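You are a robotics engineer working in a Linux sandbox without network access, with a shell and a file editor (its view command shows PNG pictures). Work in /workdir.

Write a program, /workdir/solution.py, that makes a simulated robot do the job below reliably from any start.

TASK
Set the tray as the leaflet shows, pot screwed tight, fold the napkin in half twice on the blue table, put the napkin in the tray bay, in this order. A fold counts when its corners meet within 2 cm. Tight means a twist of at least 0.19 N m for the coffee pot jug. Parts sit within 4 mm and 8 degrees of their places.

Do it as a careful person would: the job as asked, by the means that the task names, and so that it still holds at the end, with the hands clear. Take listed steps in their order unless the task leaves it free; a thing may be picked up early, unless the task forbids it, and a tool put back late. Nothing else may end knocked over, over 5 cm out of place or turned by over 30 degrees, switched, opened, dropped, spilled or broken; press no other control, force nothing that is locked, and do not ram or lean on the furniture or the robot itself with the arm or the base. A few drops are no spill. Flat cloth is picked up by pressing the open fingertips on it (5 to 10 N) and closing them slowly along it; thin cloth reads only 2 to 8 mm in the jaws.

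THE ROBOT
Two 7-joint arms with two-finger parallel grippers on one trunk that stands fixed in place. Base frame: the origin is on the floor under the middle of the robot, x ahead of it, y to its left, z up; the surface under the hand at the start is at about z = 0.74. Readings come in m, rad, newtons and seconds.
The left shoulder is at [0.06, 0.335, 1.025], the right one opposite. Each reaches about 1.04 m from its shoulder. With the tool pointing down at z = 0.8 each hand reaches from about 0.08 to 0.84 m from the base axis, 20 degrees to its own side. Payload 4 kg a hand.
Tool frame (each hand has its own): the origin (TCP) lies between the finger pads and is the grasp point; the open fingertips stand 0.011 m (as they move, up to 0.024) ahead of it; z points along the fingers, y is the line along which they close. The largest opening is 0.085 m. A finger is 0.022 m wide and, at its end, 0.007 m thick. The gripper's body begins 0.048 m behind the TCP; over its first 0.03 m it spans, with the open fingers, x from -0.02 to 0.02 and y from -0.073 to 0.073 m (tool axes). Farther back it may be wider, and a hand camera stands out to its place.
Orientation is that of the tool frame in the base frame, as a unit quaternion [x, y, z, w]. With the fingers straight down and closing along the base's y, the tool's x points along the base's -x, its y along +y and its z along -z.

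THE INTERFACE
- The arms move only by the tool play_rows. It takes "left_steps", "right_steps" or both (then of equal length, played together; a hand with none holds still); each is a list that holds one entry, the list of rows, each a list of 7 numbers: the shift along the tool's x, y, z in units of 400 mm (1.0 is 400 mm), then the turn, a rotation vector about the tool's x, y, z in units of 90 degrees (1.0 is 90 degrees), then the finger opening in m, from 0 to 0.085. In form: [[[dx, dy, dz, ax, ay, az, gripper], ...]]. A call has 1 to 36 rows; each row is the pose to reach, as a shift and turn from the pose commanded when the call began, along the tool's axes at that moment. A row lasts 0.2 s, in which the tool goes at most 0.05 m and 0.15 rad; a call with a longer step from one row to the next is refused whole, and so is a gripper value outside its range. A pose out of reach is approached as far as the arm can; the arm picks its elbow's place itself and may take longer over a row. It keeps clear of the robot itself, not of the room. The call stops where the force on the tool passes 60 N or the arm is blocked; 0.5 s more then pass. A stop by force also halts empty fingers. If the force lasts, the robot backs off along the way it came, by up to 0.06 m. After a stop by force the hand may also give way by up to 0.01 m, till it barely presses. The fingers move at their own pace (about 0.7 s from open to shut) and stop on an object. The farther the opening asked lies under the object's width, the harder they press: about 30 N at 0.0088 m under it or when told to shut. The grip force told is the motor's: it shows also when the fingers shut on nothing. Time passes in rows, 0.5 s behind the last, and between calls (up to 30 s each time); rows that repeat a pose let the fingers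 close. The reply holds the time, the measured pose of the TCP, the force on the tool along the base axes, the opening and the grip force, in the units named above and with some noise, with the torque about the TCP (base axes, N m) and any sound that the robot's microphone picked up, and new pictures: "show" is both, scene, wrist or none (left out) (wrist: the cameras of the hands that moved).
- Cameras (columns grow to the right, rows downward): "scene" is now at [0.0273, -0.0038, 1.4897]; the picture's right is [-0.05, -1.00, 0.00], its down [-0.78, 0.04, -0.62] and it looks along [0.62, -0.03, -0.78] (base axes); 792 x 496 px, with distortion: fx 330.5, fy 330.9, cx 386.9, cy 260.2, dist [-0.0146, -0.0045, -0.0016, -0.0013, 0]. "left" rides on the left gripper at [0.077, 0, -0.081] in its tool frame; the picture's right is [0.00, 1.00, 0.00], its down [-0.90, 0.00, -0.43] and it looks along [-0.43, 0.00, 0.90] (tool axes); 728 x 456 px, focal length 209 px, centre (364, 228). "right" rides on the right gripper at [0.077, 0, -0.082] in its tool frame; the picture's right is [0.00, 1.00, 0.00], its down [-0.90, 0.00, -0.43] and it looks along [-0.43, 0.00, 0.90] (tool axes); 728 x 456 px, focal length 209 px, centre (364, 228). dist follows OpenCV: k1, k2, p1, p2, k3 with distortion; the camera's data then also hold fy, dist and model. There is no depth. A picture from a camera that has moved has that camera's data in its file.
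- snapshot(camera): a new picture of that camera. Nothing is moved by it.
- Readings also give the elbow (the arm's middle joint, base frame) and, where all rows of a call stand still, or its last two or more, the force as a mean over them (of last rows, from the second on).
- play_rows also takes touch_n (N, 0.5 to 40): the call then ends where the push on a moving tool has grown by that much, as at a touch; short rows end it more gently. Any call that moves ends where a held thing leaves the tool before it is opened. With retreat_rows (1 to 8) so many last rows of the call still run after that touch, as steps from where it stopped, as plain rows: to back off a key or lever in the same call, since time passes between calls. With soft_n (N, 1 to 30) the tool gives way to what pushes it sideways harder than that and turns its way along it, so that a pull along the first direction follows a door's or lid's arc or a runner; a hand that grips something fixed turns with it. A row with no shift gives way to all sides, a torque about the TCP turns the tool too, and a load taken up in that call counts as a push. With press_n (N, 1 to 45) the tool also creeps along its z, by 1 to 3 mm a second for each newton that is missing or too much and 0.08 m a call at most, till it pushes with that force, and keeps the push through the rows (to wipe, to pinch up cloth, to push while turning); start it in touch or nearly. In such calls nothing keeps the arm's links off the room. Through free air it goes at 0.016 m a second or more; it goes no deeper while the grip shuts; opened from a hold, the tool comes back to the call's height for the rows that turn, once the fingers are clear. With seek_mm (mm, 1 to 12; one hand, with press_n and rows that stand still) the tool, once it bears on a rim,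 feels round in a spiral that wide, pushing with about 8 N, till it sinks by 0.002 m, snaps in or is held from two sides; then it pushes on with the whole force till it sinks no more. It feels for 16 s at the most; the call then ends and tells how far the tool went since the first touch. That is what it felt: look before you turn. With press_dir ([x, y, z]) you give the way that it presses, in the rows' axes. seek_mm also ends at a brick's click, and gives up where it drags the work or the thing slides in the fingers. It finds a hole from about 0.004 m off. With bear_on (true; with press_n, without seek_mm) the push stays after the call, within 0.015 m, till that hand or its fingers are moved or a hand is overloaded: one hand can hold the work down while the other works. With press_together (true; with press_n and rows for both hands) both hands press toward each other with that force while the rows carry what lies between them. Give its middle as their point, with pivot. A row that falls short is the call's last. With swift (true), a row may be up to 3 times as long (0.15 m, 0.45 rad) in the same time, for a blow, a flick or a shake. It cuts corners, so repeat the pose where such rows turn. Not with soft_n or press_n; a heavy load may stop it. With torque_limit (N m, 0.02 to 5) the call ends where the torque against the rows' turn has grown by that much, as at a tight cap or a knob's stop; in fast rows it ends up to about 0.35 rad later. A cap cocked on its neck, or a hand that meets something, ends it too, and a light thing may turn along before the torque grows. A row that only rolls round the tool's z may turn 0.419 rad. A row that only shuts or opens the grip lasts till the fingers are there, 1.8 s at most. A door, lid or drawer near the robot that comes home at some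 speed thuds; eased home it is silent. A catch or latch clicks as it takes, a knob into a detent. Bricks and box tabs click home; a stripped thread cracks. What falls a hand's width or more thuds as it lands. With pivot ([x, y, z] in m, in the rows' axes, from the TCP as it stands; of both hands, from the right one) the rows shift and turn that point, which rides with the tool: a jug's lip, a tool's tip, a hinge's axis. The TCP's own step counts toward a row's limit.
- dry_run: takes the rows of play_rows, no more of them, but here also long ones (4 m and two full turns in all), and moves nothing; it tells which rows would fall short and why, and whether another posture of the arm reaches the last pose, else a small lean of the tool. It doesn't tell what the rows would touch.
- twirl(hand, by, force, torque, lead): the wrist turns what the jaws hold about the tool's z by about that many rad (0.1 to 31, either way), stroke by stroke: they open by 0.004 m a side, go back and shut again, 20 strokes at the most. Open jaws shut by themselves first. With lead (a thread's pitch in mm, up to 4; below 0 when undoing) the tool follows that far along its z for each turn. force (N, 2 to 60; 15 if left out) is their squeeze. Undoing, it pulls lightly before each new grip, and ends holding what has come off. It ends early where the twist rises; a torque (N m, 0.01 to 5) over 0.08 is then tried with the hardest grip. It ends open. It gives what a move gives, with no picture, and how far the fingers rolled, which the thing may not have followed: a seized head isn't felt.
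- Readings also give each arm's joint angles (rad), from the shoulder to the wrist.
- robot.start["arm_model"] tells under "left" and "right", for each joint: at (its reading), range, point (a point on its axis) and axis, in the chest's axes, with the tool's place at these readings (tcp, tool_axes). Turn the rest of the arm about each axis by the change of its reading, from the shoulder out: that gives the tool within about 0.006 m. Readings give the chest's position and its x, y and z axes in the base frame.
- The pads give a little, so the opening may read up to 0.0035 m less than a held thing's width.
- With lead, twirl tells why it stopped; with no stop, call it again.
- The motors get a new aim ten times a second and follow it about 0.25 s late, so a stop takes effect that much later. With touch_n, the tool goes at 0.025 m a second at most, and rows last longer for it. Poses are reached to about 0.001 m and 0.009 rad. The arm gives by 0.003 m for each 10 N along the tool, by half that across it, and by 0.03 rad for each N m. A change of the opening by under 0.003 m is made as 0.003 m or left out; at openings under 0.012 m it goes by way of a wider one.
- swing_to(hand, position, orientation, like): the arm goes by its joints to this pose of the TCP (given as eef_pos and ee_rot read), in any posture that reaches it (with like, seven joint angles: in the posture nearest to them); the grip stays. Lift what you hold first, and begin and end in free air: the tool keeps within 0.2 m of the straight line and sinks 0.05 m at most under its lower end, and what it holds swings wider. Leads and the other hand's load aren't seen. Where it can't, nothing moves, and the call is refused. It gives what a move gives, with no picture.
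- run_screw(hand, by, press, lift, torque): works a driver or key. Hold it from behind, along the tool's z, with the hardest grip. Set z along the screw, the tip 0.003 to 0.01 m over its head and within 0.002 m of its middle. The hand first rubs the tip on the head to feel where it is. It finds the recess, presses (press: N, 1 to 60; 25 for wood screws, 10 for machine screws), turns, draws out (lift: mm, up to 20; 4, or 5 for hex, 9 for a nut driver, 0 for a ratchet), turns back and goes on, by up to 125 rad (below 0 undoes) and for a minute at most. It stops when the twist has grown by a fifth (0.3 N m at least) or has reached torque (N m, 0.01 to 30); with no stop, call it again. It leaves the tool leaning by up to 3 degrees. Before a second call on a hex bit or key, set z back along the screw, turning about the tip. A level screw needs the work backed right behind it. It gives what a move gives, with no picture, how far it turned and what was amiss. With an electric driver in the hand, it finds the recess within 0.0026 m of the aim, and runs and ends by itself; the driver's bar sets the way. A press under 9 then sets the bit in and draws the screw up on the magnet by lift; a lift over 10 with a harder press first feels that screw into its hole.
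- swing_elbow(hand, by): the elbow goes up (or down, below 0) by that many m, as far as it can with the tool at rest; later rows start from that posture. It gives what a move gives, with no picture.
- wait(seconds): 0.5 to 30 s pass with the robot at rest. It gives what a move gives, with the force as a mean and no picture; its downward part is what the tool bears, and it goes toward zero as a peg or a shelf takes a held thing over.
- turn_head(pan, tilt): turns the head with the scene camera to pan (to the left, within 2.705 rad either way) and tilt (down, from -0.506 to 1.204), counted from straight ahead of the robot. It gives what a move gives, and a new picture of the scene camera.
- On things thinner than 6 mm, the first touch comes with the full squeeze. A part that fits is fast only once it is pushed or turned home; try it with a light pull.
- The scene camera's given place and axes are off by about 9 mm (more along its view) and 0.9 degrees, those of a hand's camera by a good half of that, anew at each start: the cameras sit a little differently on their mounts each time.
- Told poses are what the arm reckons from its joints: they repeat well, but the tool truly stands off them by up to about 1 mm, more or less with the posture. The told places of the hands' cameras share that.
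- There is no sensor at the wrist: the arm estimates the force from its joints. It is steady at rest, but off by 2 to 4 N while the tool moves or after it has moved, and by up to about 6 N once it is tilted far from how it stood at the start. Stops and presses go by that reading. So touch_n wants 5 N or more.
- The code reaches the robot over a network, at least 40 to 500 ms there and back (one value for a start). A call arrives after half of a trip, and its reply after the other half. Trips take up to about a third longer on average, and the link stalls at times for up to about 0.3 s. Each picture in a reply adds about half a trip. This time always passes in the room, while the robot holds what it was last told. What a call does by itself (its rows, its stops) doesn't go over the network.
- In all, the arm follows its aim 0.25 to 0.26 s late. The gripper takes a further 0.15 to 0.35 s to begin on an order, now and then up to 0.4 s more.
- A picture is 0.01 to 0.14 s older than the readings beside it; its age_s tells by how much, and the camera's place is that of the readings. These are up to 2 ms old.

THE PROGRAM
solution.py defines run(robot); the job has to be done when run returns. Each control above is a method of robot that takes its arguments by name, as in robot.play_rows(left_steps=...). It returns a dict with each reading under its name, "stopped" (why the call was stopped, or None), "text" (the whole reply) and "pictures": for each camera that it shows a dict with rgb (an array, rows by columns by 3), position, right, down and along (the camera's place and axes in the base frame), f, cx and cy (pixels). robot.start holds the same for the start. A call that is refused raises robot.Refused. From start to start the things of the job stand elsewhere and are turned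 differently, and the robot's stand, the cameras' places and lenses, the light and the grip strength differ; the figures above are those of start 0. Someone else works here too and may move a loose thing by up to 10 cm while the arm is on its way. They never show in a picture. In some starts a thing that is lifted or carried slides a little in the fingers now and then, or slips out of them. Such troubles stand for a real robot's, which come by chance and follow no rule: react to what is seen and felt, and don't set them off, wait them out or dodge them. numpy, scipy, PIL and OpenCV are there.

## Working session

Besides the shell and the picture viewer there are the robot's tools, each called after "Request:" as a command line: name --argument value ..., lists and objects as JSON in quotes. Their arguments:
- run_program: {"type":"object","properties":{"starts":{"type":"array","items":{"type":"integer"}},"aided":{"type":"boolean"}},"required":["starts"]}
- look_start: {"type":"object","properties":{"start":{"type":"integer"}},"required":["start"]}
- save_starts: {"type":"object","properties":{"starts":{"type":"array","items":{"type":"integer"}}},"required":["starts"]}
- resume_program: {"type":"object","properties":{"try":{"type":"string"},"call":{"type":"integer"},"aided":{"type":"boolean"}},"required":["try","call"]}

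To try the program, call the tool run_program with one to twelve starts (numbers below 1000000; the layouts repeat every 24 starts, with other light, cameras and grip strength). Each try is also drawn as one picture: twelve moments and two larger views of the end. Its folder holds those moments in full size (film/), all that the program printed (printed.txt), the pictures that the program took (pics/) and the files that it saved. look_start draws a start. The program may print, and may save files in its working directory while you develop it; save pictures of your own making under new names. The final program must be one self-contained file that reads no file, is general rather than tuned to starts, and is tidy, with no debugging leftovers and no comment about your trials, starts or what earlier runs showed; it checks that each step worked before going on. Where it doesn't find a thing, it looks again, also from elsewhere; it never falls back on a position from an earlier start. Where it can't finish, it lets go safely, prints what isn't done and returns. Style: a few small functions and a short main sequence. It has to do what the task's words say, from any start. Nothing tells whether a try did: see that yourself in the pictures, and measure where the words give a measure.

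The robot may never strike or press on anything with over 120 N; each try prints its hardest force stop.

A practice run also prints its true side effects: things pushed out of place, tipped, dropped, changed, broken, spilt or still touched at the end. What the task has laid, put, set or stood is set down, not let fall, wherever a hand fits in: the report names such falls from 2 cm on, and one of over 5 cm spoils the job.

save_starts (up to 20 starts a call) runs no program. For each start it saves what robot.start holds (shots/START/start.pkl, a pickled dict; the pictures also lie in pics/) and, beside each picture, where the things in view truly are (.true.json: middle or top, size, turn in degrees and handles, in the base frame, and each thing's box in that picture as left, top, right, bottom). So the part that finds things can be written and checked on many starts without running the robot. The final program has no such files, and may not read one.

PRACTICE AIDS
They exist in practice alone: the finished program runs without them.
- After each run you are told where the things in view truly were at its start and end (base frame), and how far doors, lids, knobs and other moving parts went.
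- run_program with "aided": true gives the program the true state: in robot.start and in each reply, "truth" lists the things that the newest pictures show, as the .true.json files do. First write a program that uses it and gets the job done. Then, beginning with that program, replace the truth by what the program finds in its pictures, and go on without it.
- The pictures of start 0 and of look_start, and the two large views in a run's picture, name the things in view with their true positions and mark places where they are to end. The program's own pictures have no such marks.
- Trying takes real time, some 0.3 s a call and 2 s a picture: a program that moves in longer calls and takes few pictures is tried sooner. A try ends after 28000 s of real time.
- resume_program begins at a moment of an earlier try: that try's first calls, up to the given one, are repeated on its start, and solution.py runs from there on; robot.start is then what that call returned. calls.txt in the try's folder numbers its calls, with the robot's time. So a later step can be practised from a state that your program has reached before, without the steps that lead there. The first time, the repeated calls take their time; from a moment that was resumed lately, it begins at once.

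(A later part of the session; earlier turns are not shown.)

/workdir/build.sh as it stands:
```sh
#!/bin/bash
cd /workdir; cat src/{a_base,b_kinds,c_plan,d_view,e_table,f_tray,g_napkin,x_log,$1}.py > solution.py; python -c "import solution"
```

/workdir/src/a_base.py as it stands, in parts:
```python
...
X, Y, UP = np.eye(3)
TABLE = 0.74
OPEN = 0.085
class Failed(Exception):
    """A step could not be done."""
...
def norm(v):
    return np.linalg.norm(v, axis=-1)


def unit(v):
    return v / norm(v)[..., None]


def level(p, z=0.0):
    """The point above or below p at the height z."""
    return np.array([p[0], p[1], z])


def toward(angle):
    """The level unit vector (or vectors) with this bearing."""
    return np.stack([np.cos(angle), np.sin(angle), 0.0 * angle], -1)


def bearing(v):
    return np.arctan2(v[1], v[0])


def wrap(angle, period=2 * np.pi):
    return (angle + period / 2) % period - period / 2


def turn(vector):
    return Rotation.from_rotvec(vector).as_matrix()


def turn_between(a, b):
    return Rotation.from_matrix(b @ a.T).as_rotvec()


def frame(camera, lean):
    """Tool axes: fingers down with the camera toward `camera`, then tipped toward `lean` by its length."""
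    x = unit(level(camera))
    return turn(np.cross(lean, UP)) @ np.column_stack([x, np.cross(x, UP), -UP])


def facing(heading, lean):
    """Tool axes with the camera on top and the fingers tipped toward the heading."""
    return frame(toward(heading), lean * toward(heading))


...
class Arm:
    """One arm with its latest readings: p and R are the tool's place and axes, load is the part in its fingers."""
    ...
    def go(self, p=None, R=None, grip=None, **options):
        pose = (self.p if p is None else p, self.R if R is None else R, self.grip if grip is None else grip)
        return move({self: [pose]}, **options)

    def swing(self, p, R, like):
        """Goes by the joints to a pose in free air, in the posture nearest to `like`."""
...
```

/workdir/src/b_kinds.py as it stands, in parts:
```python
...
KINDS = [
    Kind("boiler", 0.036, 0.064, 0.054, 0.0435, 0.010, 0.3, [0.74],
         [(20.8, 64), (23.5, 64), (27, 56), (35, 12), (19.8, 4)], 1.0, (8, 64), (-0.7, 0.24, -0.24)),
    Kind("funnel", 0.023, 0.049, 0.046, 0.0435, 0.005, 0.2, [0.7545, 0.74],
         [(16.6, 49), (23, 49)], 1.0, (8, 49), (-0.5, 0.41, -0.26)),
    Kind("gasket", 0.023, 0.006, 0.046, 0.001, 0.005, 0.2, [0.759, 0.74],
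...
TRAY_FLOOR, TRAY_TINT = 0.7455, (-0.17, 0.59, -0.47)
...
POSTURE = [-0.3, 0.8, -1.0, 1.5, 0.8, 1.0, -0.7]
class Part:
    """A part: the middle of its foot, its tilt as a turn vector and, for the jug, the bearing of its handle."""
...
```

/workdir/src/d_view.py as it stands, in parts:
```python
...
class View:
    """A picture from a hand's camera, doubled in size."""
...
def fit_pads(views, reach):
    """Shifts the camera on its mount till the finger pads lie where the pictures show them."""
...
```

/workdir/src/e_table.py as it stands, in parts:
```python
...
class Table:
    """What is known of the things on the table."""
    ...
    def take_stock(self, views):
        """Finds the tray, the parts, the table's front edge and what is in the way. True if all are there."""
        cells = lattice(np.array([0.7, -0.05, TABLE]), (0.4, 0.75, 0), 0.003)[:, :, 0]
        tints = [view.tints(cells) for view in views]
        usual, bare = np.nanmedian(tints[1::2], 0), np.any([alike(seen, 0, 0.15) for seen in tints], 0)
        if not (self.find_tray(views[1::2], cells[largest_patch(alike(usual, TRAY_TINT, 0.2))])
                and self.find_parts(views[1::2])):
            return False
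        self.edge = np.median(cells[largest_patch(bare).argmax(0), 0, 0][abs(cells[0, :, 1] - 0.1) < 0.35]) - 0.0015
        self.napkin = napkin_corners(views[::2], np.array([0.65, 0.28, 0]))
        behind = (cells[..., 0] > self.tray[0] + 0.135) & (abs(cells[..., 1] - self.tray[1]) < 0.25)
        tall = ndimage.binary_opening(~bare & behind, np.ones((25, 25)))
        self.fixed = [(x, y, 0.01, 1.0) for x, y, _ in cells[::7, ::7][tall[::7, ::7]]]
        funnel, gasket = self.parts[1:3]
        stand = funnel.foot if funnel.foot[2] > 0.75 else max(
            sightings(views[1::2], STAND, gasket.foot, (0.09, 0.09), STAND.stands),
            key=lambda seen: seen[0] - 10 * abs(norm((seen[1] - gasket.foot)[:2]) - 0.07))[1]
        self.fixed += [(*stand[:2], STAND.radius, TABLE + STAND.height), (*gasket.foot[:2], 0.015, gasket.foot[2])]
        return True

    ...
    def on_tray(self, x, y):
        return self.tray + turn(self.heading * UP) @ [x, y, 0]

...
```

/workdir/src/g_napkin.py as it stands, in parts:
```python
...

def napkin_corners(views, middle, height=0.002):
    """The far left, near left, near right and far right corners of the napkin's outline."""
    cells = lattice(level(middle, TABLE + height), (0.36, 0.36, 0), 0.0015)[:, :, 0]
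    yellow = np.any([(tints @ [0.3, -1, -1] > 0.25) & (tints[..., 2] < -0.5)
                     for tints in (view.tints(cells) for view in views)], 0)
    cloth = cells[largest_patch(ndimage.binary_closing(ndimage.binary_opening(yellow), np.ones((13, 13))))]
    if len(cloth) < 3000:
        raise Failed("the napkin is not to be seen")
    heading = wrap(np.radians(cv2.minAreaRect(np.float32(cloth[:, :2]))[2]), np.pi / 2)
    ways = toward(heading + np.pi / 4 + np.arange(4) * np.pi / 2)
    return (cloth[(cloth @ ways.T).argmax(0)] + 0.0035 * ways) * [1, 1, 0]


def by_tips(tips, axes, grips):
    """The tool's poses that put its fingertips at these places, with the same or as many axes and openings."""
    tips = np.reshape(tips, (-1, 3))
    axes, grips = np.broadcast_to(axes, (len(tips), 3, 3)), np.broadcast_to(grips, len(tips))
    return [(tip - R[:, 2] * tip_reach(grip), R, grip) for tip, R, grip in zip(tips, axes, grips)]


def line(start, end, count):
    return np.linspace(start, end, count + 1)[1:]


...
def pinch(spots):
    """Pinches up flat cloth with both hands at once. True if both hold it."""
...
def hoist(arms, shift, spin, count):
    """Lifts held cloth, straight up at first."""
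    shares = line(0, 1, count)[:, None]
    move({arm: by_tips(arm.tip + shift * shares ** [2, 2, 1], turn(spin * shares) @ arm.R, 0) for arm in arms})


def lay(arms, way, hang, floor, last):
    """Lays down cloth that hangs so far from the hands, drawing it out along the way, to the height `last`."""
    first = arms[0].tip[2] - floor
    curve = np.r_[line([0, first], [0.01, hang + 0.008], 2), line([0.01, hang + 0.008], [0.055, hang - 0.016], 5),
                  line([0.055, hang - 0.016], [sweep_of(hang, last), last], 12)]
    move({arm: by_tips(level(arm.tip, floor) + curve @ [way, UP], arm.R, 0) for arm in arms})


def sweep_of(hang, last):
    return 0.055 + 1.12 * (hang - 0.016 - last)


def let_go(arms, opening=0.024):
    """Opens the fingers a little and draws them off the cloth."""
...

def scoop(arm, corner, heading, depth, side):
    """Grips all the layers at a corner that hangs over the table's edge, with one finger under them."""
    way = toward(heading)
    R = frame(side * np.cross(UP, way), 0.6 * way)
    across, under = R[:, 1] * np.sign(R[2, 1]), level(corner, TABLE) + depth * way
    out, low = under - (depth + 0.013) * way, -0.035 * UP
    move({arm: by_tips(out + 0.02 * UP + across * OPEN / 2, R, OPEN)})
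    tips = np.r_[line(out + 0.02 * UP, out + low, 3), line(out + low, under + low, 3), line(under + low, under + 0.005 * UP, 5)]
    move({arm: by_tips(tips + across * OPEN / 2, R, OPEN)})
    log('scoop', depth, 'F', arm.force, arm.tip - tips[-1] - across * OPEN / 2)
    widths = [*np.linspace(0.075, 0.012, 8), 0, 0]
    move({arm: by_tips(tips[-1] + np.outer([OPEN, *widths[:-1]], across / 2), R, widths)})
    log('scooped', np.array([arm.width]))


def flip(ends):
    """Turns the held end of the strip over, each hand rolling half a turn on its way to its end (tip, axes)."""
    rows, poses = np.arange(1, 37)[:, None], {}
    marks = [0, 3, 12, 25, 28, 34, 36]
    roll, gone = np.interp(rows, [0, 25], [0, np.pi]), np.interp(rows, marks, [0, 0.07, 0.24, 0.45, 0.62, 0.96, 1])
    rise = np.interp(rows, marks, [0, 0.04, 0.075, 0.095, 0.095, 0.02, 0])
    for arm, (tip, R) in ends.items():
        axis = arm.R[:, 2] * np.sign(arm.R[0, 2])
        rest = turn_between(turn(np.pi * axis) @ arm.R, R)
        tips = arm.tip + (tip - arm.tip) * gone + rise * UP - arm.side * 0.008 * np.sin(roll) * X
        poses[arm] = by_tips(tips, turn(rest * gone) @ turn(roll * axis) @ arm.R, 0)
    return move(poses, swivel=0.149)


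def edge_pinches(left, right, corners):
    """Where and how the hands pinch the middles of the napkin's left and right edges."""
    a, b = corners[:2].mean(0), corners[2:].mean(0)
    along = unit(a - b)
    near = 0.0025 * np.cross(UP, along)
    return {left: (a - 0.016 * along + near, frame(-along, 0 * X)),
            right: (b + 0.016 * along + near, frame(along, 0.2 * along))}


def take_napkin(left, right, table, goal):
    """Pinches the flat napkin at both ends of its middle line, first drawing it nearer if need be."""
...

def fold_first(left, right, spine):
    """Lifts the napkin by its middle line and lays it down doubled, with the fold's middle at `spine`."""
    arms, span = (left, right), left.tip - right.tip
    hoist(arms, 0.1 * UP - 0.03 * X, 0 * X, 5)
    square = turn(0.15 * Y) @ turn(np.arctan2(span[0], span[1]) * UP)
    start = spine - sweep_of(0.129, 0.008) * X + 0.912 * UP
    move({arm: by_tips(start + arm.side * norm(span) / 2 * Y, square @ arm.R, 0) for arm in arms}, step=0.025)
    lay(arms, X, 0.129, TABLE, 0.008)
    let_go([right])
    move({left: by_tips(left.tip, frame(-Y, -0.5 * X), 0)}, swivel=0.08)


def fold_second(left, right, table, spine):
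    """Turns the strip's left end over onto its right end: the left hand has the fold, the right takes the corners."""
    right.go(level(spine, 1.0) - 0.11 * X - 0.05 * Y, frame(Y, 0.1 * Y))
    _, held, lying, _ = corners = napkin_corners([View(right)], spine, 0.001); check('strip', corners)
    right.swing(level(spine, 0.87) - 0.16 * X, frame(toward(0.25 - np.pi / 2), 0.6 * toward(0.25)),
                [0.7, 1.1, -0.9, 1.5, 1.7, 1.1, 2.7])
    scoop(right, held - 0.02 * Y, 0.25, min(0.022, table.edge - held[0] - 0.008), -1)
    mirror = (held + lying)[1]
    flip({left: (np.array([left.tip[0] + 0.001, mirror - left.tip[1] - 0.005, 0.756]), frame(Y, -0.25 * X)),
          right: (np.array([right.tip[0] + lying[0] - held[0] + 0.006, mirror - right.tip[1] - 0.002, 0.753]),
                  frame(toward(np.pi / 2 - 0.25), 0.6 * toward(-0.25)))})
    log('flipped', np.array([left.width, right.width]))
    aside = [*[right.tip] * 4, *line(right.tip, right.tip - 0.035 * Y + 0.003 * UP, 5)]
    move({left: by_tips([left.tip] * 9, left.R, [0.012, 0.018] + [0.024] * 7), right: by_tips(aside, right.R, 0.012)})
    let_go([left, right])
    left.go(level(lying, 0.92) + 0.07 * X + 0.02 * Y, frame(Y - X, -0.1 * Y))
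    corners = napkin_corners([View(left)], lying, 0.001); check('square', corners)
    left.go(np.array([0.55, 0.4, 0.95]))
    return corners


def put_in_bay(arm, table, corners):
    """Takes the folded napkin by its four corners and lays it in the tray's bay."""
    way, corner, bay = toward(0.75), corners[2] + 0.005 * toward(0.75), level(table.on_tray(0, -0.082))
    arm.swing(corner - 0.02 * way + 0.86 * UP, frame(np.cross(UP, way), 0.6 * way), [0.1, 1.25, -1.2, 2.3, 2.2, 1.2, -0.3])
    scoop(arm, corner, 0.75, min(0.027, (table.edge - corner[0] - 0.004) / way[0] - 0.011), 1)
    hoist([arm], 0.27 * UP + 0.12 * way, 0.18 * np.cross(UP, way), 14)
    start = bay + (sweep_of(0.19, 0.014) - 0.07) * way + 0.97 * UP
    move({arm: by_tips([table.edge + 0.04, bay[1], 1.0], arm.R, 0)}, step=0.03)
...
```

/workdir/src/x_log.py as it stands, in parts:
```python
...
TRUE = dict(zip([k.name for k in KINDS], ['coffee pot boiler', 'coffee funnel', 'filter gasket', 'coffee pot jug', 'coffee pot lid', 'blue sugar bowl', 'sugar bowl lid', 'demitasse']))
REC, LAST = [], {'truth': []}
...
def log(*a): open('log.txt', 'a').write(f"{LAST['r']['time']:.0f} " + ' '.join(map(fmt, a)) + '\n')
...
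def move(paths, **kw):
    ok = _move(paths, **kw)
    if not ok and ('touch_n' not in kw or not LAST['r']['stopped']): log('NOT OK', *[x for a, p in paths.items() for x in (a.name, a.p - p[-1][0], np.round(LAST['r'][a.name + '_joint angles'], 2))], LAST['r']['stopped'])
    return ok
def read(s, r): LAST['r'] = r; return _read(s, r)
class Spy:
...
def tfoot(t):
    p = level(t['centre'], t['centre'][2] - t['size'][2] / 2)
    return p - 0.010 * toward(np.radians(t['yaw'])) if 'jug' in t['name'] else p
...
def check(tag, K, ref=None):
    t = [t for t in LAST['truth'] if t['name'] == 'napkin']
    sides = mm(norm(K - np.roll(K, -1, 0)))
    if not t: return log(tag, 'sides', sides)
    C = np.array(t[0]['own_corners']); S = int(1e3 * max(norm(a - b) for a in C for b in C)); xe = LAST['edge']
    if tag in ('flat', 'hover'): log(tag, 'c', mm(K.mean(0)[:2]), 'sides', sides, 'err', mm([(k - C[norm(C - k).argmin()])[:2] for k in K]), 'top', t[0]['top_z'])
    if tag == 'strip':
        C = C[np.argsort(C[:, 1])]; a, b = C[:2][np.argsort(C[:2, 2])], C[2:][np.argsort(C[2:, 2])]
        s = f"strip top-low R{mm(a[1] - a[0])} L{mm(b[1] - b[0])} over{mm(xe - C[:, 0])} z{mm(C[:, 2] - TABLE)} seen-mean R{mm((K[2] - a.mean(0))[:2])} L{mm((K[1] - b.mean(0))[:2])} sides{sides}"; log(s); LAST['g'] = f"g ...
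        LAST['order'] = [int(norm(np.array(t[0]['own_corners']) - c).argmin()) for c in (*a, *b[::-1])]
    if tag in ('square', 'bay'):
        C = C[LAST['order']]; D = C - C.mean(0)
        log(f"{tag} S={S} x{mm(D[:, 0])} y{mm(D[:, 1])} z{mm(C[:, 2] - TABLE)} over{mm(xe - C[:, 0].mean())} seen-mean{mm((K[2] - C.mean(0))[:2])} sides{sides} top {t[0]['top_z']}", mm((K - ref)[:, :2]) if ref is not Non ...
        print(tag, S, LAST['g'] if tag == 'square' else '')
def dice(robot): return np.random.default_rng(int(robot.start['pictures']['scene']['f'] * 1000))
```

```bash
cd /workdir; python - <<'E'
s=open('src/g_napkin.py').read()
a=s.index('def flip'); b=s.index('def edge_pinches'); c=s.index('def fold_first')
flip='''def flip(ends):
    """Turns the held end of the strip over, each hand rolling half a turn on its way to its end (tip, axes)."""
    rows, poses = np.arange(1, 37)[:, None], {}
    marks = [0, 3, 12, 25, 28, 34, 36]
    roll, gone = np.interp(rows, [0, 25], [0, np.pi]), np.interp(rows, marks, [0, 0.07, 0.24, 0.45, 0.62, 0.96, 1])
    rise = np.interp(rows, marks, [0, 0.04, 0.075, 0.095, 0.095, 0.02, 0])
    for arm, (tip, R) in ends.items():
        axis = arm.R[:, 2] * np.sign(arm.R[0, 2])
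        rest = turn_between(turn(np.pi * axis) @ arm.R, R)
        tips = arm.tip + (tip - arm.tip) * gone + rise * UP - arm.side * 0.008 * np.sin(roll) * AHEAD
        poses[arm] = by_tips(tips, turn(rest * gone) @ turn(roll * axis) @ arm.R, 0)
    return move(poses, swivel=0.149)


'''
s=s[:a]+flip+s[b:c]+'''def fold_first(left, right, spine):
    """Lifts the napkin by its middle line and lays it down doubled, with the fold's middle at `spine`."""
    arms, span = (left, right), left.tip - right.tip
    hoist(arms, 0.1 * UP - 0.03 * X, 0 * X, 5)
    square = turn(V['roll'] * ACROSS) @ turn((bearing(ACROSS) - bearing(span)) * UP)
    start = spine - sweep_of(0.129, 0.008) * AHEAD + 0.912 * UP
    move({arm: by_tips(start + arm.side * norm(span) / 2 * ACROSS, square @ arm.R, 0) for arm in arms}, step=0.025)
    lay(arms, AHEAD, 0.129, TABLE, 0.008)
    let_go([right])
    move({left: by_tips(left.tip, frame(-ACROSS, -0.5 * AHEAD), 0)}, swivel=0.08)


def fold_second(left, right, table, spine):
    """Turns the strip's left end over onto its right end: the left hand has the fold, the right takes the corners."""
    right.go(level(spine, 1.0) - 0.11 * X - 0.05 * Y, frame(Y, 0.1 * Y))
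    _, held, lying, _ = corners = napkin_corners([View(right)], spine, 0.001); check('strip', corners)
    right.swing(level(spine, 0.87) - 0.16 * X, frame(toward(0.25 - np.pi / 2), 0.6 * toward(0.25)),
                [0.7, 1.1, -0.9, 1.5, 1.7, 1.1, 2.7])
    scoop(right, table, held - 0.018 * ACROSS, 0.25, -1)
    across = unit(held - lying)
    ahead, heading = np.cross(across, UP), 2 * bearing(across) - np.pi - 0.25

    def mirrored(tip, further, beyond, height):
        return level(tip - (2 * (tip - (held + lying) / 2) @ across + beyond) * across + further * ahead, height)

    flip({left: (mirrored(left.tip, 0.001, 0.005, 0.756), frame(across, -0.25 * ahead)),
          right: (mirrored(right.tip, V['rx'], 0.002, 0.753), frame(toward(heading + np.pi / 2), 0.6 * toward(heading)))})
    log('flipped', np.array([left.width, right.width]))
    aside = [*[right.tip] * 4, *line(right.tip, right.tip - 0.035 * across + 0.003 * UP, 5)]
    move({left: by_tips([left.tip] * 9, left.R, [0.012, 0.018] + [0.024] * 7), right: by_tips(aside, right.R, 0.012)})
    let_go([left, right])
    left.go(level(lying, 0.92) + 0.07 * X + 0.02 * Y, frame(Y - X, -0.1 * Y))
    corners = napkin_corners([View(left)], lying, 0.005); check('square', corners)
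    return corners


def push_over_edge(arm, table, corners):
    """Pushes the folded napkin from behind till its four corners hang over the table's edge."""
    lookout = arm.p, arm.R
    for _ in range(4):
        missing = corners[2, 0] - table.edge + 0.03
        if missing < 0.006:
            return corners
        back = corners[3] + 0.03 * unit(corners[0] - corners[3]) + 0.743 * UP
        R = frame(Y, 0 * X)
        move({arm: by_tips([back + 0.03 * X + 0.05 * UP, back + 0.03 * X], R, 0)})
        end = back + (0.007 - missing) * X
        move({arm: by_tips(end, R, 0)}, step=0.005)
        move({arm: by_tips([end + 0.015 * X, end + 0.015 * X + 0.05 * UP], R, 0) + [(*lookout, 0.024)]})
        corners = napkin_corners([View(arm)], corners[2], 0.002); check('pushed', corners)
    raise Failed("the folded napkin could not be brought to the table's edge")


def put_in_bay(arm, table, corners):
    """Takes the folded napkin by its four corners and lays it in the tray's bay."""
    heading = bearing(corners[0] - corners[2])
    way, corner, bay = toward(heading), corners[2] + 0.004 * toward(heading), level(table.on_tray(0, -0.082))
    arm.swing(corner - 0.02 * way + 0.86 * UP, frame(np.cross(UP, way), 0.6 * way), [0.1, 1.25, -1.2, 2.3, 2.2, 1.2, -0.3])
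    scoop(arm, table, corner, heading, 1)
    hoist([arm], 0.27 * UP + 0.12 * way, 0.18 * np.cross(UP, way), 14)
    way = toward(table.heading + np.pi / 4)
    R, start = frame(np.cross(UP, way), 0.42 * way), bay + (sweep_of(0.19, 0.014) - 0.07) * way + 0.97 * UP
    move({arm: by_tips([table.edge + 0.04, bay[1], 1.0], R, 0)}, step=0.03)
    move({arm: by_tips(start, R, 0)}, step=0.02)
    lay([arm], -way, 0.19, TRAY_FLOOR, 0.014)
    let_go([arm], 0.03)
    arm.go(bay - 0.07 * X + 0.95 * UP, facing(0, 0.2), OPEN)
    corners = napkin_corners([View(arm)], bay, 0.014); check('bay', corners, bay)


def serve_napkin(left, right, table):
    spine = np.array([table.edge + 0.135 - V['over'] + 0.151 * AHEAD[1], STRIP_Y or max(table.tray[1] + 0.36, 0.1), 0])
    take_napkin(left, right, table, level(spine) + 0.06 * X + 0.01 * Y)
    fold_first(left, right, spine)
    corners = push_over_edge(left, table, fold_second(left, right, table, spine))
    left.go(np.array([0.55, 0.4, 0.95]))
    put_in_bay(right, table, corners)


'''
s=s.replace('''def scoop(arm, corner, heading, depth, side):''','''def scoop(arm, table, corner, heading, side):''').replace('''    way = toward(heading)
    R = frame(side''','''    way = toward(heading)
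    depth = min(0.027, (table.edge - 0.003 - corner[0] - 0.011 * abs(way[1])) / way[0])
    R = frame(side''').replace("def napkin_corners","# The once-folded strip lies a little askew, so that only its left end hangs over the table's edge.\nAHEAD, ACROSS = toward(0.075), toward(0.075 + np.pi / 2)\n\n\ndef napkin_corners")
open('src/g_napkin.py','w').write(s)
s=open('src/e_table.py').read().replace("< 0.35]) - 0.0015","< 0.35]) - 0.003"); open('src/e_table.py','w').write(s)
s=open('src/x_log.py').read().replace("if tag in ('square', 'bay'):","if tag in ('square', 'bay', 'pushed'):").replace("print(tag, S, LAST['g'] if tag == 'square' else '')","print(tag, S, LAST['g'] if tag == 'square' else '', end=' | ')"); open('src/x_log.py','w').write(s)
E
cat > src/y_quick.py <<'E'
STRIP_Y = 0.16
V = dict(over=0.022, roll=0.15, rx=0.006)
def napkin_corners(views, middle, height=0):
    C = np.array([t for t in LAST['truth'] + LAST['old'] if t['name'] == 'napkin'][0]['own_corners']) * [1, 1, 0]
    if height == 0:
        a = wrap(bearing(C[1] - C[0]), np.pi / 2); return C[(C @ toward(a + np.pi / 4 + np.arange(4) * np.pi / 2).T).argmax(0)]
    if height == 0.001:
        C = C[np.argsort(C[:, 1])]; a, b = C[2:].mean(0), C[:2].mean(0); return np.array([a + 0.15 * X, a, b, b + 0.15 * X])
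    return real_corners(views, middle, height)
def run(robot):
    V.update(VARIANTS[dice(robot).integers(len(VARIANTS))]); print(V); T = LAST['old'] = robot.start['truth']
    robot = Spy(robot); left, right = Arm(robot, 'left'), Arm(robot, 'right')
    table = Table.__new__(Table); table.tray = level([t for t in T if t['name'] == 'coffee tray'][0]['centre'], TRAY_FLOOR); table.heading = 0; table.fixed = []
    table.edge = LAST['edge'] = table.tray[0] - 0.265; table.napkin = napkin_corners(0, 0)
    table.parts = [Part(k, tfoot(t)) for k in KINDS for t in T if t['name'] == TRUE[k.name]]
    spine = np.array([table.edge + 0.135 - V['over'] + 0.151 * AHEAD[1], STRIP_Y, 0])
    try:
        spots = edge_pinches(left, right, table.napkin)
        for arm, (spot, R) in spots.items(): arm.swing(spot + 0.9 * UP + 0.02 * arm.side * Y, R, POSTURE[:6] + [0.8])
        for arm in spots: fit_pads([View(arm)], 0.014)
        if not pinch(edge_pinches(left, right, napkin_corners(0, 0))): raise Failed('pinch')
        fold_first(left, right, spine)
        corners = push_over_edge(left, table, fold_second(left, right, table, spine))
        left.go(np.array([0.55, 0.4, 0.95])); put_in_bay(right, table, corners)
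    except Failed as e: print('FAILED', e)
E
sed -i '1i real_corners = napkin_corners' src/y_quick.py
echo "VARIANTS = [dict(roll=0.15), dict(roll=0.4)]" >> src/y_quick.py; ./build.sh y_quick
```

```text
(no output)
```

Request:
run_program --starts '[139,163,187,149,173,147]' --aided true

```text
start 139: the program ran to its end; ended at 127 s after 39 calls; force stops 0; side effects: none; picture: runs/043_start139/film.png
truly, at the start (base frame, m): coffee pot boiler middle [0.836, -0.073, 0.772], turned -102.0 degrees; coffee funnel middle [0.496, -0.315, 0.779], turned -97.0 degrees; filter gasket middle [0.487, -0.384, 0.762], turned -97.0 degrees; coffee pot lid middle [0.714, -0.078, 0.757], turned -68.0 degrees; demitasse middle [0.477, -0.476, 0.762], turned 150.0 degrees; demitasse middle [0.617, -0.626, 0.762], turned 51.0 degrees; blue sugar bowl middle [0.471, -0.034, 0.758], turned -80.0 degrees; sugar bowl lid middle [0.579, -0.07, 0.755], turned -172.0 degrees; coffee pot jug middle [0.487, -0.141, 0.775], turned 89.0 degrees; napkin middle [0.606, 0.219, 0.74], its own corners [[0.447, 0.374, 0.741], [0.452, 0.072, 0.741], [0.755, 0.07, 0.741], [0.751, 0.372, 0.742]], 100% lying open; blue table top [0.765, -0.1, 0.74], turned -90.0 degrees; tray bay top [0.67, -0.432, 0.745], turned -90.0 degrees; funnel rest middle [0.491, -0.35, 0.759], turned -97.0 degrees; coffee tray middle [0.67, -0.35, 0.75], turned -90.0 degrees
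truly, at the end (base frame, m): coffee pot boiler middle [0.836, -0.073, 0.772], turned -102.0 degrees; coffee funnel middle [0.496, -0.315, 0.779], turned -97.0 degrees; filter gasket middle [0.487, -0.384, 0.762], turned -97.0 degrees; coffee pot lid middle [0.714, -0.078, 0.757], turned -68.0 degrees; demitasse middle [0.477, -0.476, 0.762], turned 150.0 degrees; demitasse middle [0.617, -0.626, 0.762], turned 51.0 degrees; blue sugar bowl middle [0.471, -0.034, 0.758], turned -80.0 degrees; sugar bowl lid middle [0.579, -0.07, 0.755], turned -172.0 degrees; coffee pot jug middle [0.487, -0.141, 0.775], turned 89.0 degrees; napkin middle [0.66, -0.448, 0.752], its own corners [[0.59, -0.514, 0.761], [0.591, -0.512, 0.747], [0.593, -0.517, 0.747], [0.595, -0.513, 0.764]], 25% lying open; blue table top [0.765, -0.1, 0.74], turned -90.0 degrees; tray bay top [0.67, -0.432, 0.745], turned -90.0 degrees; coffee tray middle [0.67, -0.35, 0.75], turned -90.0 degrees; funnel rest middle [0.491, -0.35, 0.759], turned -97.0 degrees
{'over': 0.022, 'roll': 0.15, 'rx': 0.006}
square 17 g[-1 6 0][-6 5 4] | pushed 30  | bay 17  |

start 163: the program ran to its end; ended at 102 s after 39 calls; force stops 0; side effects: none; picture: runs/043_start163/film.png
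truly, at the start (base frame, m): coffee pot boiler middle [0.836, -0.073, 0.772], turned -102.0 degrees; coffee funnel middle [0.496, -0.315, 0.779], turned -97.0 degrees; filter gasket middle [0.487, -0.384, 0.762], turned -97.0 degrees; coffee pot lid middle [0.714, -0.078, 0.757], turned -68.0 degrees; demitasse middle [0.477, -0.476, 0.762], turned 150.0 degrees; demitasse middle [0.616, -0.626, 0.762], turned 51.0 degrees; blue sugar bowl middle [0.471, -0.034, 0.758], turned -80.0 degrees; sugar bowl lid middle [0.579, -0.07, 0.755], turned -172.0 degrees; coffee pot jug middle [0.487, -0.141, 0.775], turned 89.0 degrees; napkin middle [0.606, 0.219, 0.74], its own corners [[0.447, 0.374, 0.741], [0.452, 0.071, 0.741], [0.755, 0.07, 0.741], [0.751, 0.372, 0.742]], 100% lying open; blue table top [0.765, -0.1, 0.74], turned -90.0 degrees; tray bay top [0.67, -0.432, 0.745], turned -90.0 degrees; funnel rest middle [0.491, -0.35, 0.759], turned -97.0 degrees; coffee tray middle [0.67, -0.35, 0.75], turned -90.0 degrees
truly, at the end (base frame, m): coffee pot boiler middle [0.836, -0.073, 0.772], turned -102.0 degrees; coffee funnel middle [0.496, -0.315, 0.779], turned -97.0 degrees; filter gasket middle [0.487, -0.384, 0.762], turned -97.0 degrees; coffee pot lid middle [0.714, -0.078, 0.757], turned -68.0 degrees; demitasse middle [0.477, -0.476, 0.762], turned 150.0 degrees; demitasse middle [0.616, -0.626, 0.762], turned 51.0 degrees; blue sugar bowl middle [0.471, -0.034, 0.758], turned -80.0 degrees; sugar bowl lid middle [0.579, -0.07, 0.755], turned -172.0 degrees; coffee pot jug middle [0.487, -0.141, 0.775], turned 89.0 degrees; napkin middle [0.466, 0.08, 0.744], its own corners [[0.392, 0.005, 0.742], [0.396, 0.01, 0.741], [0.4, 0.006, 0.741], [0.405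, 0.009, 0.75]], 26% lying open; blue table top [0.765, -0.1, 0.74], turned -90.0 degrees; funnel rest middle [0.491, -0.35, 0.759], turned -97.0 degrees
{'over': 0.022, 'roll': 0.15, 'rx': 0.006}
square 15 g[-5 7 0][-9 8 1] | pushed 15  | pushed 15  | pushed 15  | pushed 15  | FAILED the folded napkin could not be brought to the table's edge

start 187: the program ran to its end; ended at 118 s after 39 calls; force stops 0; side effects: none; picture: runs/043_start187/film.png
truly, at the start (base frame, m): coffee pot boiler middle [0.836, -0.073, 0.772], turned -102.0 degrees; coffee funnel middle [0.496, -0.315, 0.779], turned -97.0 degrees; filter gasket middle [0.487, -0.384, 0.762], turned -97.0 degrees; coffee pot lid middle [0.714, -0.078, 0.757], turned -68.0 degrees; demitasse middle [0.477, -0.476, 0.762], turned 150.0 degrees; demitasse middle [0.616, -0.626, 0.762], turned 51.0 degrees; blue sugar bowl middle [0.471, -0.034, 0.758], turned -80.0 degrees; sugar bowl lid middle [0.579, -0.07, 0.755], turned -172.0 degrees; coffee pot jug middle [0.487, -0.141, 0.775], turned 89.0 degrees; napkin middle [0.606, 0.219, 0.74], its own corners [[0.447, 0.374, 0.741], [0.452, 0.071, 0.741], [0.755, 0.07, 0.741], [0.751, 0.372, 0.742]], 100% lying open; blue table top [0.765, -0.1, 0.74], turned -90.0 degrees; tray bay top [0.67, -0.432, 0.745], turned -90.0 degrees; funnel rest middle [0.491, -0.35, 0.759], turned -97.0 degrees; coffee tray middle [0.67, -0.35, 0.75], turned -90.0 degrees
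truly, at the end (base frame, m): coffee pot boiler middle [0.836, -0.073, 0.772], turned -102.0 degrees; coffee funnel middle [0.496, -0.315, 0.779], turned -97.0 degrees; filter gasket middle [0.487, -0.384, 0.762], turned -97.0 degrees; coffee pot lid middle [0.714, -0.078, 0.757], turned -68.0 degrees; demitasse middle [0.477, -0.476, 0.762], turned 150.0 degrees; blue sugar bowl middle [0.471, -0.034, 0.758], turned -80.0 degrees; sugar bowl lid middle [0.579, -0.07, 0.755], turned -172.0 degrees; coffee pot jug middle [0.487, -0.141, 0.775], turned 89.0 degrees; napkin middle [0.467, 0.069, 0.745], its own corners [[0.394, 0.009, 0.743], [0.406, -0.006, 0.741], [0.409, -0.009, 0.741], [0.401, 0.003, 0.744]], 27% lying open; blue table top [0.765, -0.1, 0.74], turned -90.0 degrees; funnel rest middle [0.491, -0.35, 0.759], turned -97.0 degrees; coffee tray middle [0.67, -0.35, 0.75], turned -90.0 degrees
{'over': 0.022, 'roll': 0.4, 'rx': 0.006}
square 16 g[-3 6 0][-3 6 5] | pushed 21  | pushed 22  | pushed 22  | pushed 23  | FAILED the folded napkin could not be brought to the table's edge

start 149: the program ran to its end; ended at 116 s after 39 calls; force stops 0; side effects: none; picture: runs/043_start149/film.png
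truly, at the start (base frame, m): coffee pot boiler middle [0.7, -0.075, 0.772], turned -90.0 degrees; coffee funnel middle [0.425, -0.244, 0.779], turned -86.0 degrees; filter gasket middle [0.43, -0.314, 0.762], turned -86.0 degrees; coffee pot lid middle [0.603, -0.097, 0.757], turned -91.0 degrees; demitasse middle [0.455, -0.478, 0.762], turned -108.0 degrees; demitasse middle [0.472, -0.63, 0.762], turned 56.0 degrees; blue sugar bowl middle [0.847, -0.047, 0.758], turned 162.0 degrees; sugar bowl lid middle [0.548, -0.012, 0.755], turned -84.0 degrees; coffee pot jug middle [0.41, -0.106, 0.775], turned 100.0 degrees; napkin middle [0.571, 0.205, 0.74], its own corners [[0.374, 0.306, 0.741], [0.467, 0.019, 0.741], [0.758, 0.107, 0.741], [0.664, 0.394, 0.742]], 100% lying open; tray bay top [0.62, -0.432, 0.745], turned -90.0 degrees; funnel rest middle [0.427, -0.279, 0.759], turned -86.0 degrees; coffee tray middle [0.62, -0.35, 0.75], turned -90.0 degrees
truly, at the end (base frame, m): coffee pot boiler middle [0.7, -0.075, 0.772], turned -90.0 degrees; coffee funnel middle [0.425, -0.244, 0.779], turned -86.0 degrees; filter gasket middle [0.43, -0.314, 0.762], turned -86.0 degrees; coffee pot lid middle [0.603, -0.097, 0.757], turned -91.0 degrees; demitasse middle [0.455, -0.478, 0.762], turned -108.0 degrees; demitasse middle [0.472, -0.63, 0.762], turned 56.0 degrees; blue sugar bowl middle [0.847, -0.047, 0.758], turned 162.0 degrees; sugar bowl lid middle [0.548, -0.012, 0.755], turned -84.0 degrees; coffee pot jug middle [0.41, -0.106, 0.775], turned 100.0 degrees; napkin middle [0.615, -0.435, 0.753], its own corners [[0.543, -0.498, 0.748], [0.547, -0.505, 0.747], [0.554, -0.507, 0.747], [0.549, -0.498, 0.75]], 24% lying open; blue table top [0.715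, -0.1, 0.74], turned -90.0 degrees; tray bay top [0.62, -0.432, 0.745], turned -90.0 degrees; coffee tray middle [0.62, -0.35, 0.75], turned -90.0 degrees; funnel rest middle [0.427, -0.279, 0.759], turned -86.0 degrees; coffee tray leaflet middle [0.889, -0.34, 0.873], turned -96.0 degrees
{'over': 0.022, 'roll': 0.15, 'rx': 0.006}
square 17 g[-1 6 0][-6 6 4] | pushed 22  | bay 14  |

start 173: the program ran to its end; ended at 127 s after 39 calls; force stops 0; side effects: none; picture: runs/043_start173/film.png
truly, at the start (base frame, m): coffee pot boiler middle [0.7, -0.075, 0.772], turned -90.0 degrees; coffee funnel middle [0.425, -0.244, 0.779], turned -86.0 degrees; filter gasket middle [0.43, -0.314, 0.762], turned -86.0 degrees; coffee pot lid middle [0.603, -0.097, 0.757], turned -91.0 degrees; demitasse middle [0.455, -0.478, 0.762], turned -108.0 degrees; demitasse middle [0.472, -0.629, 0.762], turned 56.0 degrees; blue sugar bowl middle [0.847, -0.047, 0.758], turned 162.0 degrees; sugar bowl lid middle [0.548, -0.012, 0.755], turned -84.0 degrees; coffee pot jug middle [0.41, -0.106, 0.775], turned 100.0 degrees; napkin middle [0.571, 0.205, 0.74], its own corners [[0.374, 0.306, 0.741], [0.467, 0.019, 0.741], [0.758, 0.108, 0.741], [0.664, 0.395, 0.742]], 100% lying open; blue table top [0.715, -0.1, 0.74], turned -90.0 degrees; tray bay top [0.62, -0.432, 0.745], turned -90.0 degrees; funnel rest middle [0.427, -0.279, 0.759], turned -86.0 degrees; coffee tray middle [0.62, -0.35, 0.75], turned -90.0 degrees
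truly, at the end (base frame, m): coffee pot boiler middle [0.7, -0.075, 0.772], turned -90.0 degrees; coffee funnel middle [0.425, -0.244, 0.779], turned -86.0 degrees; filter gasket middle [0.43, -0.314, 0.762], turned -86.0 degrees; coffee pot lid middle [0.603, -0.097, 0.757], turned -91.0 degrees; demitasse middle [0.455, -0.478, 0.762], turned -108.0 degrees; demitasse middle [0.472, -0.629, 0.762], turned 56.0 degrees; blue sugar bowl middle [0.847, -0.047, 0.758], turned 162.0 degrees; sugar bowl lid middle [0.635, -0.027, 0.755], turned -84.0 degrees; coffee pot jug middle [0.41, -0.106, 0.775], turned 100.0 degrees; napkin middle [0.61, -0.451, 0.753], its own corners [[0.535, -0.504, 0.762], [0.546, -0.514, 0.75], [0.546, -0.516, 0.749], [0.54, -0.505, 0.769]], 25% lying open; blue table top [0.715, -0.1, 0.74], turned -90.0 degrees; tray bay top [0.62, -0.432, 0.745], turned -90.0 degrees; coffee tray middle [0.62, -0.35, 0.75], turned -90.0 degrees; funnel rest middle [0.427, -0.279, 0.759], turned -86.0 degrees; coffee tray leaflet middle [0.889, -0.34, 0.873], turned -96.0 degrees
{'over': 0.022, 'roll': 0.4, 'rx': 0.006}
square 18 g[-1 5 0][-6 5 4] | pushed 35  | bay 23  |

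start 147: the program ran to its end; ended at 141 s after 39 calls; force stops 0; side effects: none; picture: runs/043_start147/film.png
truly, at the start (base frame, m): coffee pot boiler middle [0.829, -0.125, 0.772], turned -115.0 degrees; coffee funnel middle [0.52, -0.388, 0.779], turned -96.0 degrees; filter gasket middle [0.512, -0.458, 0.762], turned -96.0 degrees; coffee pot lid middle [0.722, -0.093, 0.757], turned -93.0 degrees; demitasse middle [0.642, -0.683, 0.762], turned 11.0 degrees; demitasse middle [0.537, -0.553, 0.762], turned 161.0 degrees; blue sugar bowl middle [0.548, -0.074, 0.758], turned -85.0 degrees; sugar bowl lid middle [0.624, -0.128, 0.755], turned -107.0 degrees; coffee pot jug middle [0.529, -0.2, 0.775], turned 96.0 degrees; napkin middle [0.677, 0.186, 0.74], its own corners [[0.57, 0.38, 0.741], [0.487, 0.089, 0.741], [0.778, 0.001, 0.741], [0.86, 0.291, 0.742]], 100% lying open; blue table top [0.815, -0.15, 0.74], turned -90.0 degrees; tray bay top [0.72, -0.482, 0.745], turned -90.0 degrees; funnel rest middle [0.516, -0.423, 0.759], turned -96.0 degrees; coffee tray middle [0.72, -0.4, 0.75], turned -90.0 degrees
truly, at the end (base frame, m): coffee pot boiler middle [0.829, -0.125, 0.772], turned -115.0 degrees; coffee funnel middle [0.52, -0.388, 0.779], turned -96.0 degrees; filter gasket middle [0.512, -0.458, 0.762], turned -96.0 degrees; coffee pot lid middle [0.722, -0.093, 0.757], turned -93.0 degrees; demitasse middle [0.642, -0.683, 0.762], turned 11.0 degrees; demitasse middle [0.537, -0.553, 0.762], turned 161.0 degrees; blue sugar bowl middle [0.548, -0.074, 0.758], turned -85.0 degrees; sugar bowl lid middle [0.624, -0.128, 0.755], turned -107.0 degrees; coffee pot jug middle [0.529, -0.2, 0.775], turned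 96.0 degrees; napkin middle [0.707, -0.504, 0.757], its own corners [[0.629, -0.561, 0.757], [0.649, -0.568, 0.747], [0.65, -0.571, 0.747], [0.637, -0.564, 0.762]], 24% lying open; blue table top [0.815, -0.15, 0.74], turned -90.0 degrees; tray bay top [0.72, -0.482, 0.745], turned -90.0 degrees; coffee tray middle [0.72, -0.4, 0.75], turned -90.0 degrees; funnel rest middle [0.516, -0.423, 0.759], turned -96.0 degrees; coffee tray leaflet middle [1.0, -0.43, 0.873], turned -102.0 degrees
{'over': 0.022, 'roll': 0.15, 'rx': 0.006}
square 19 g[-2 4 0][-5 4 4] | pushed 33  | bay 25  |
```

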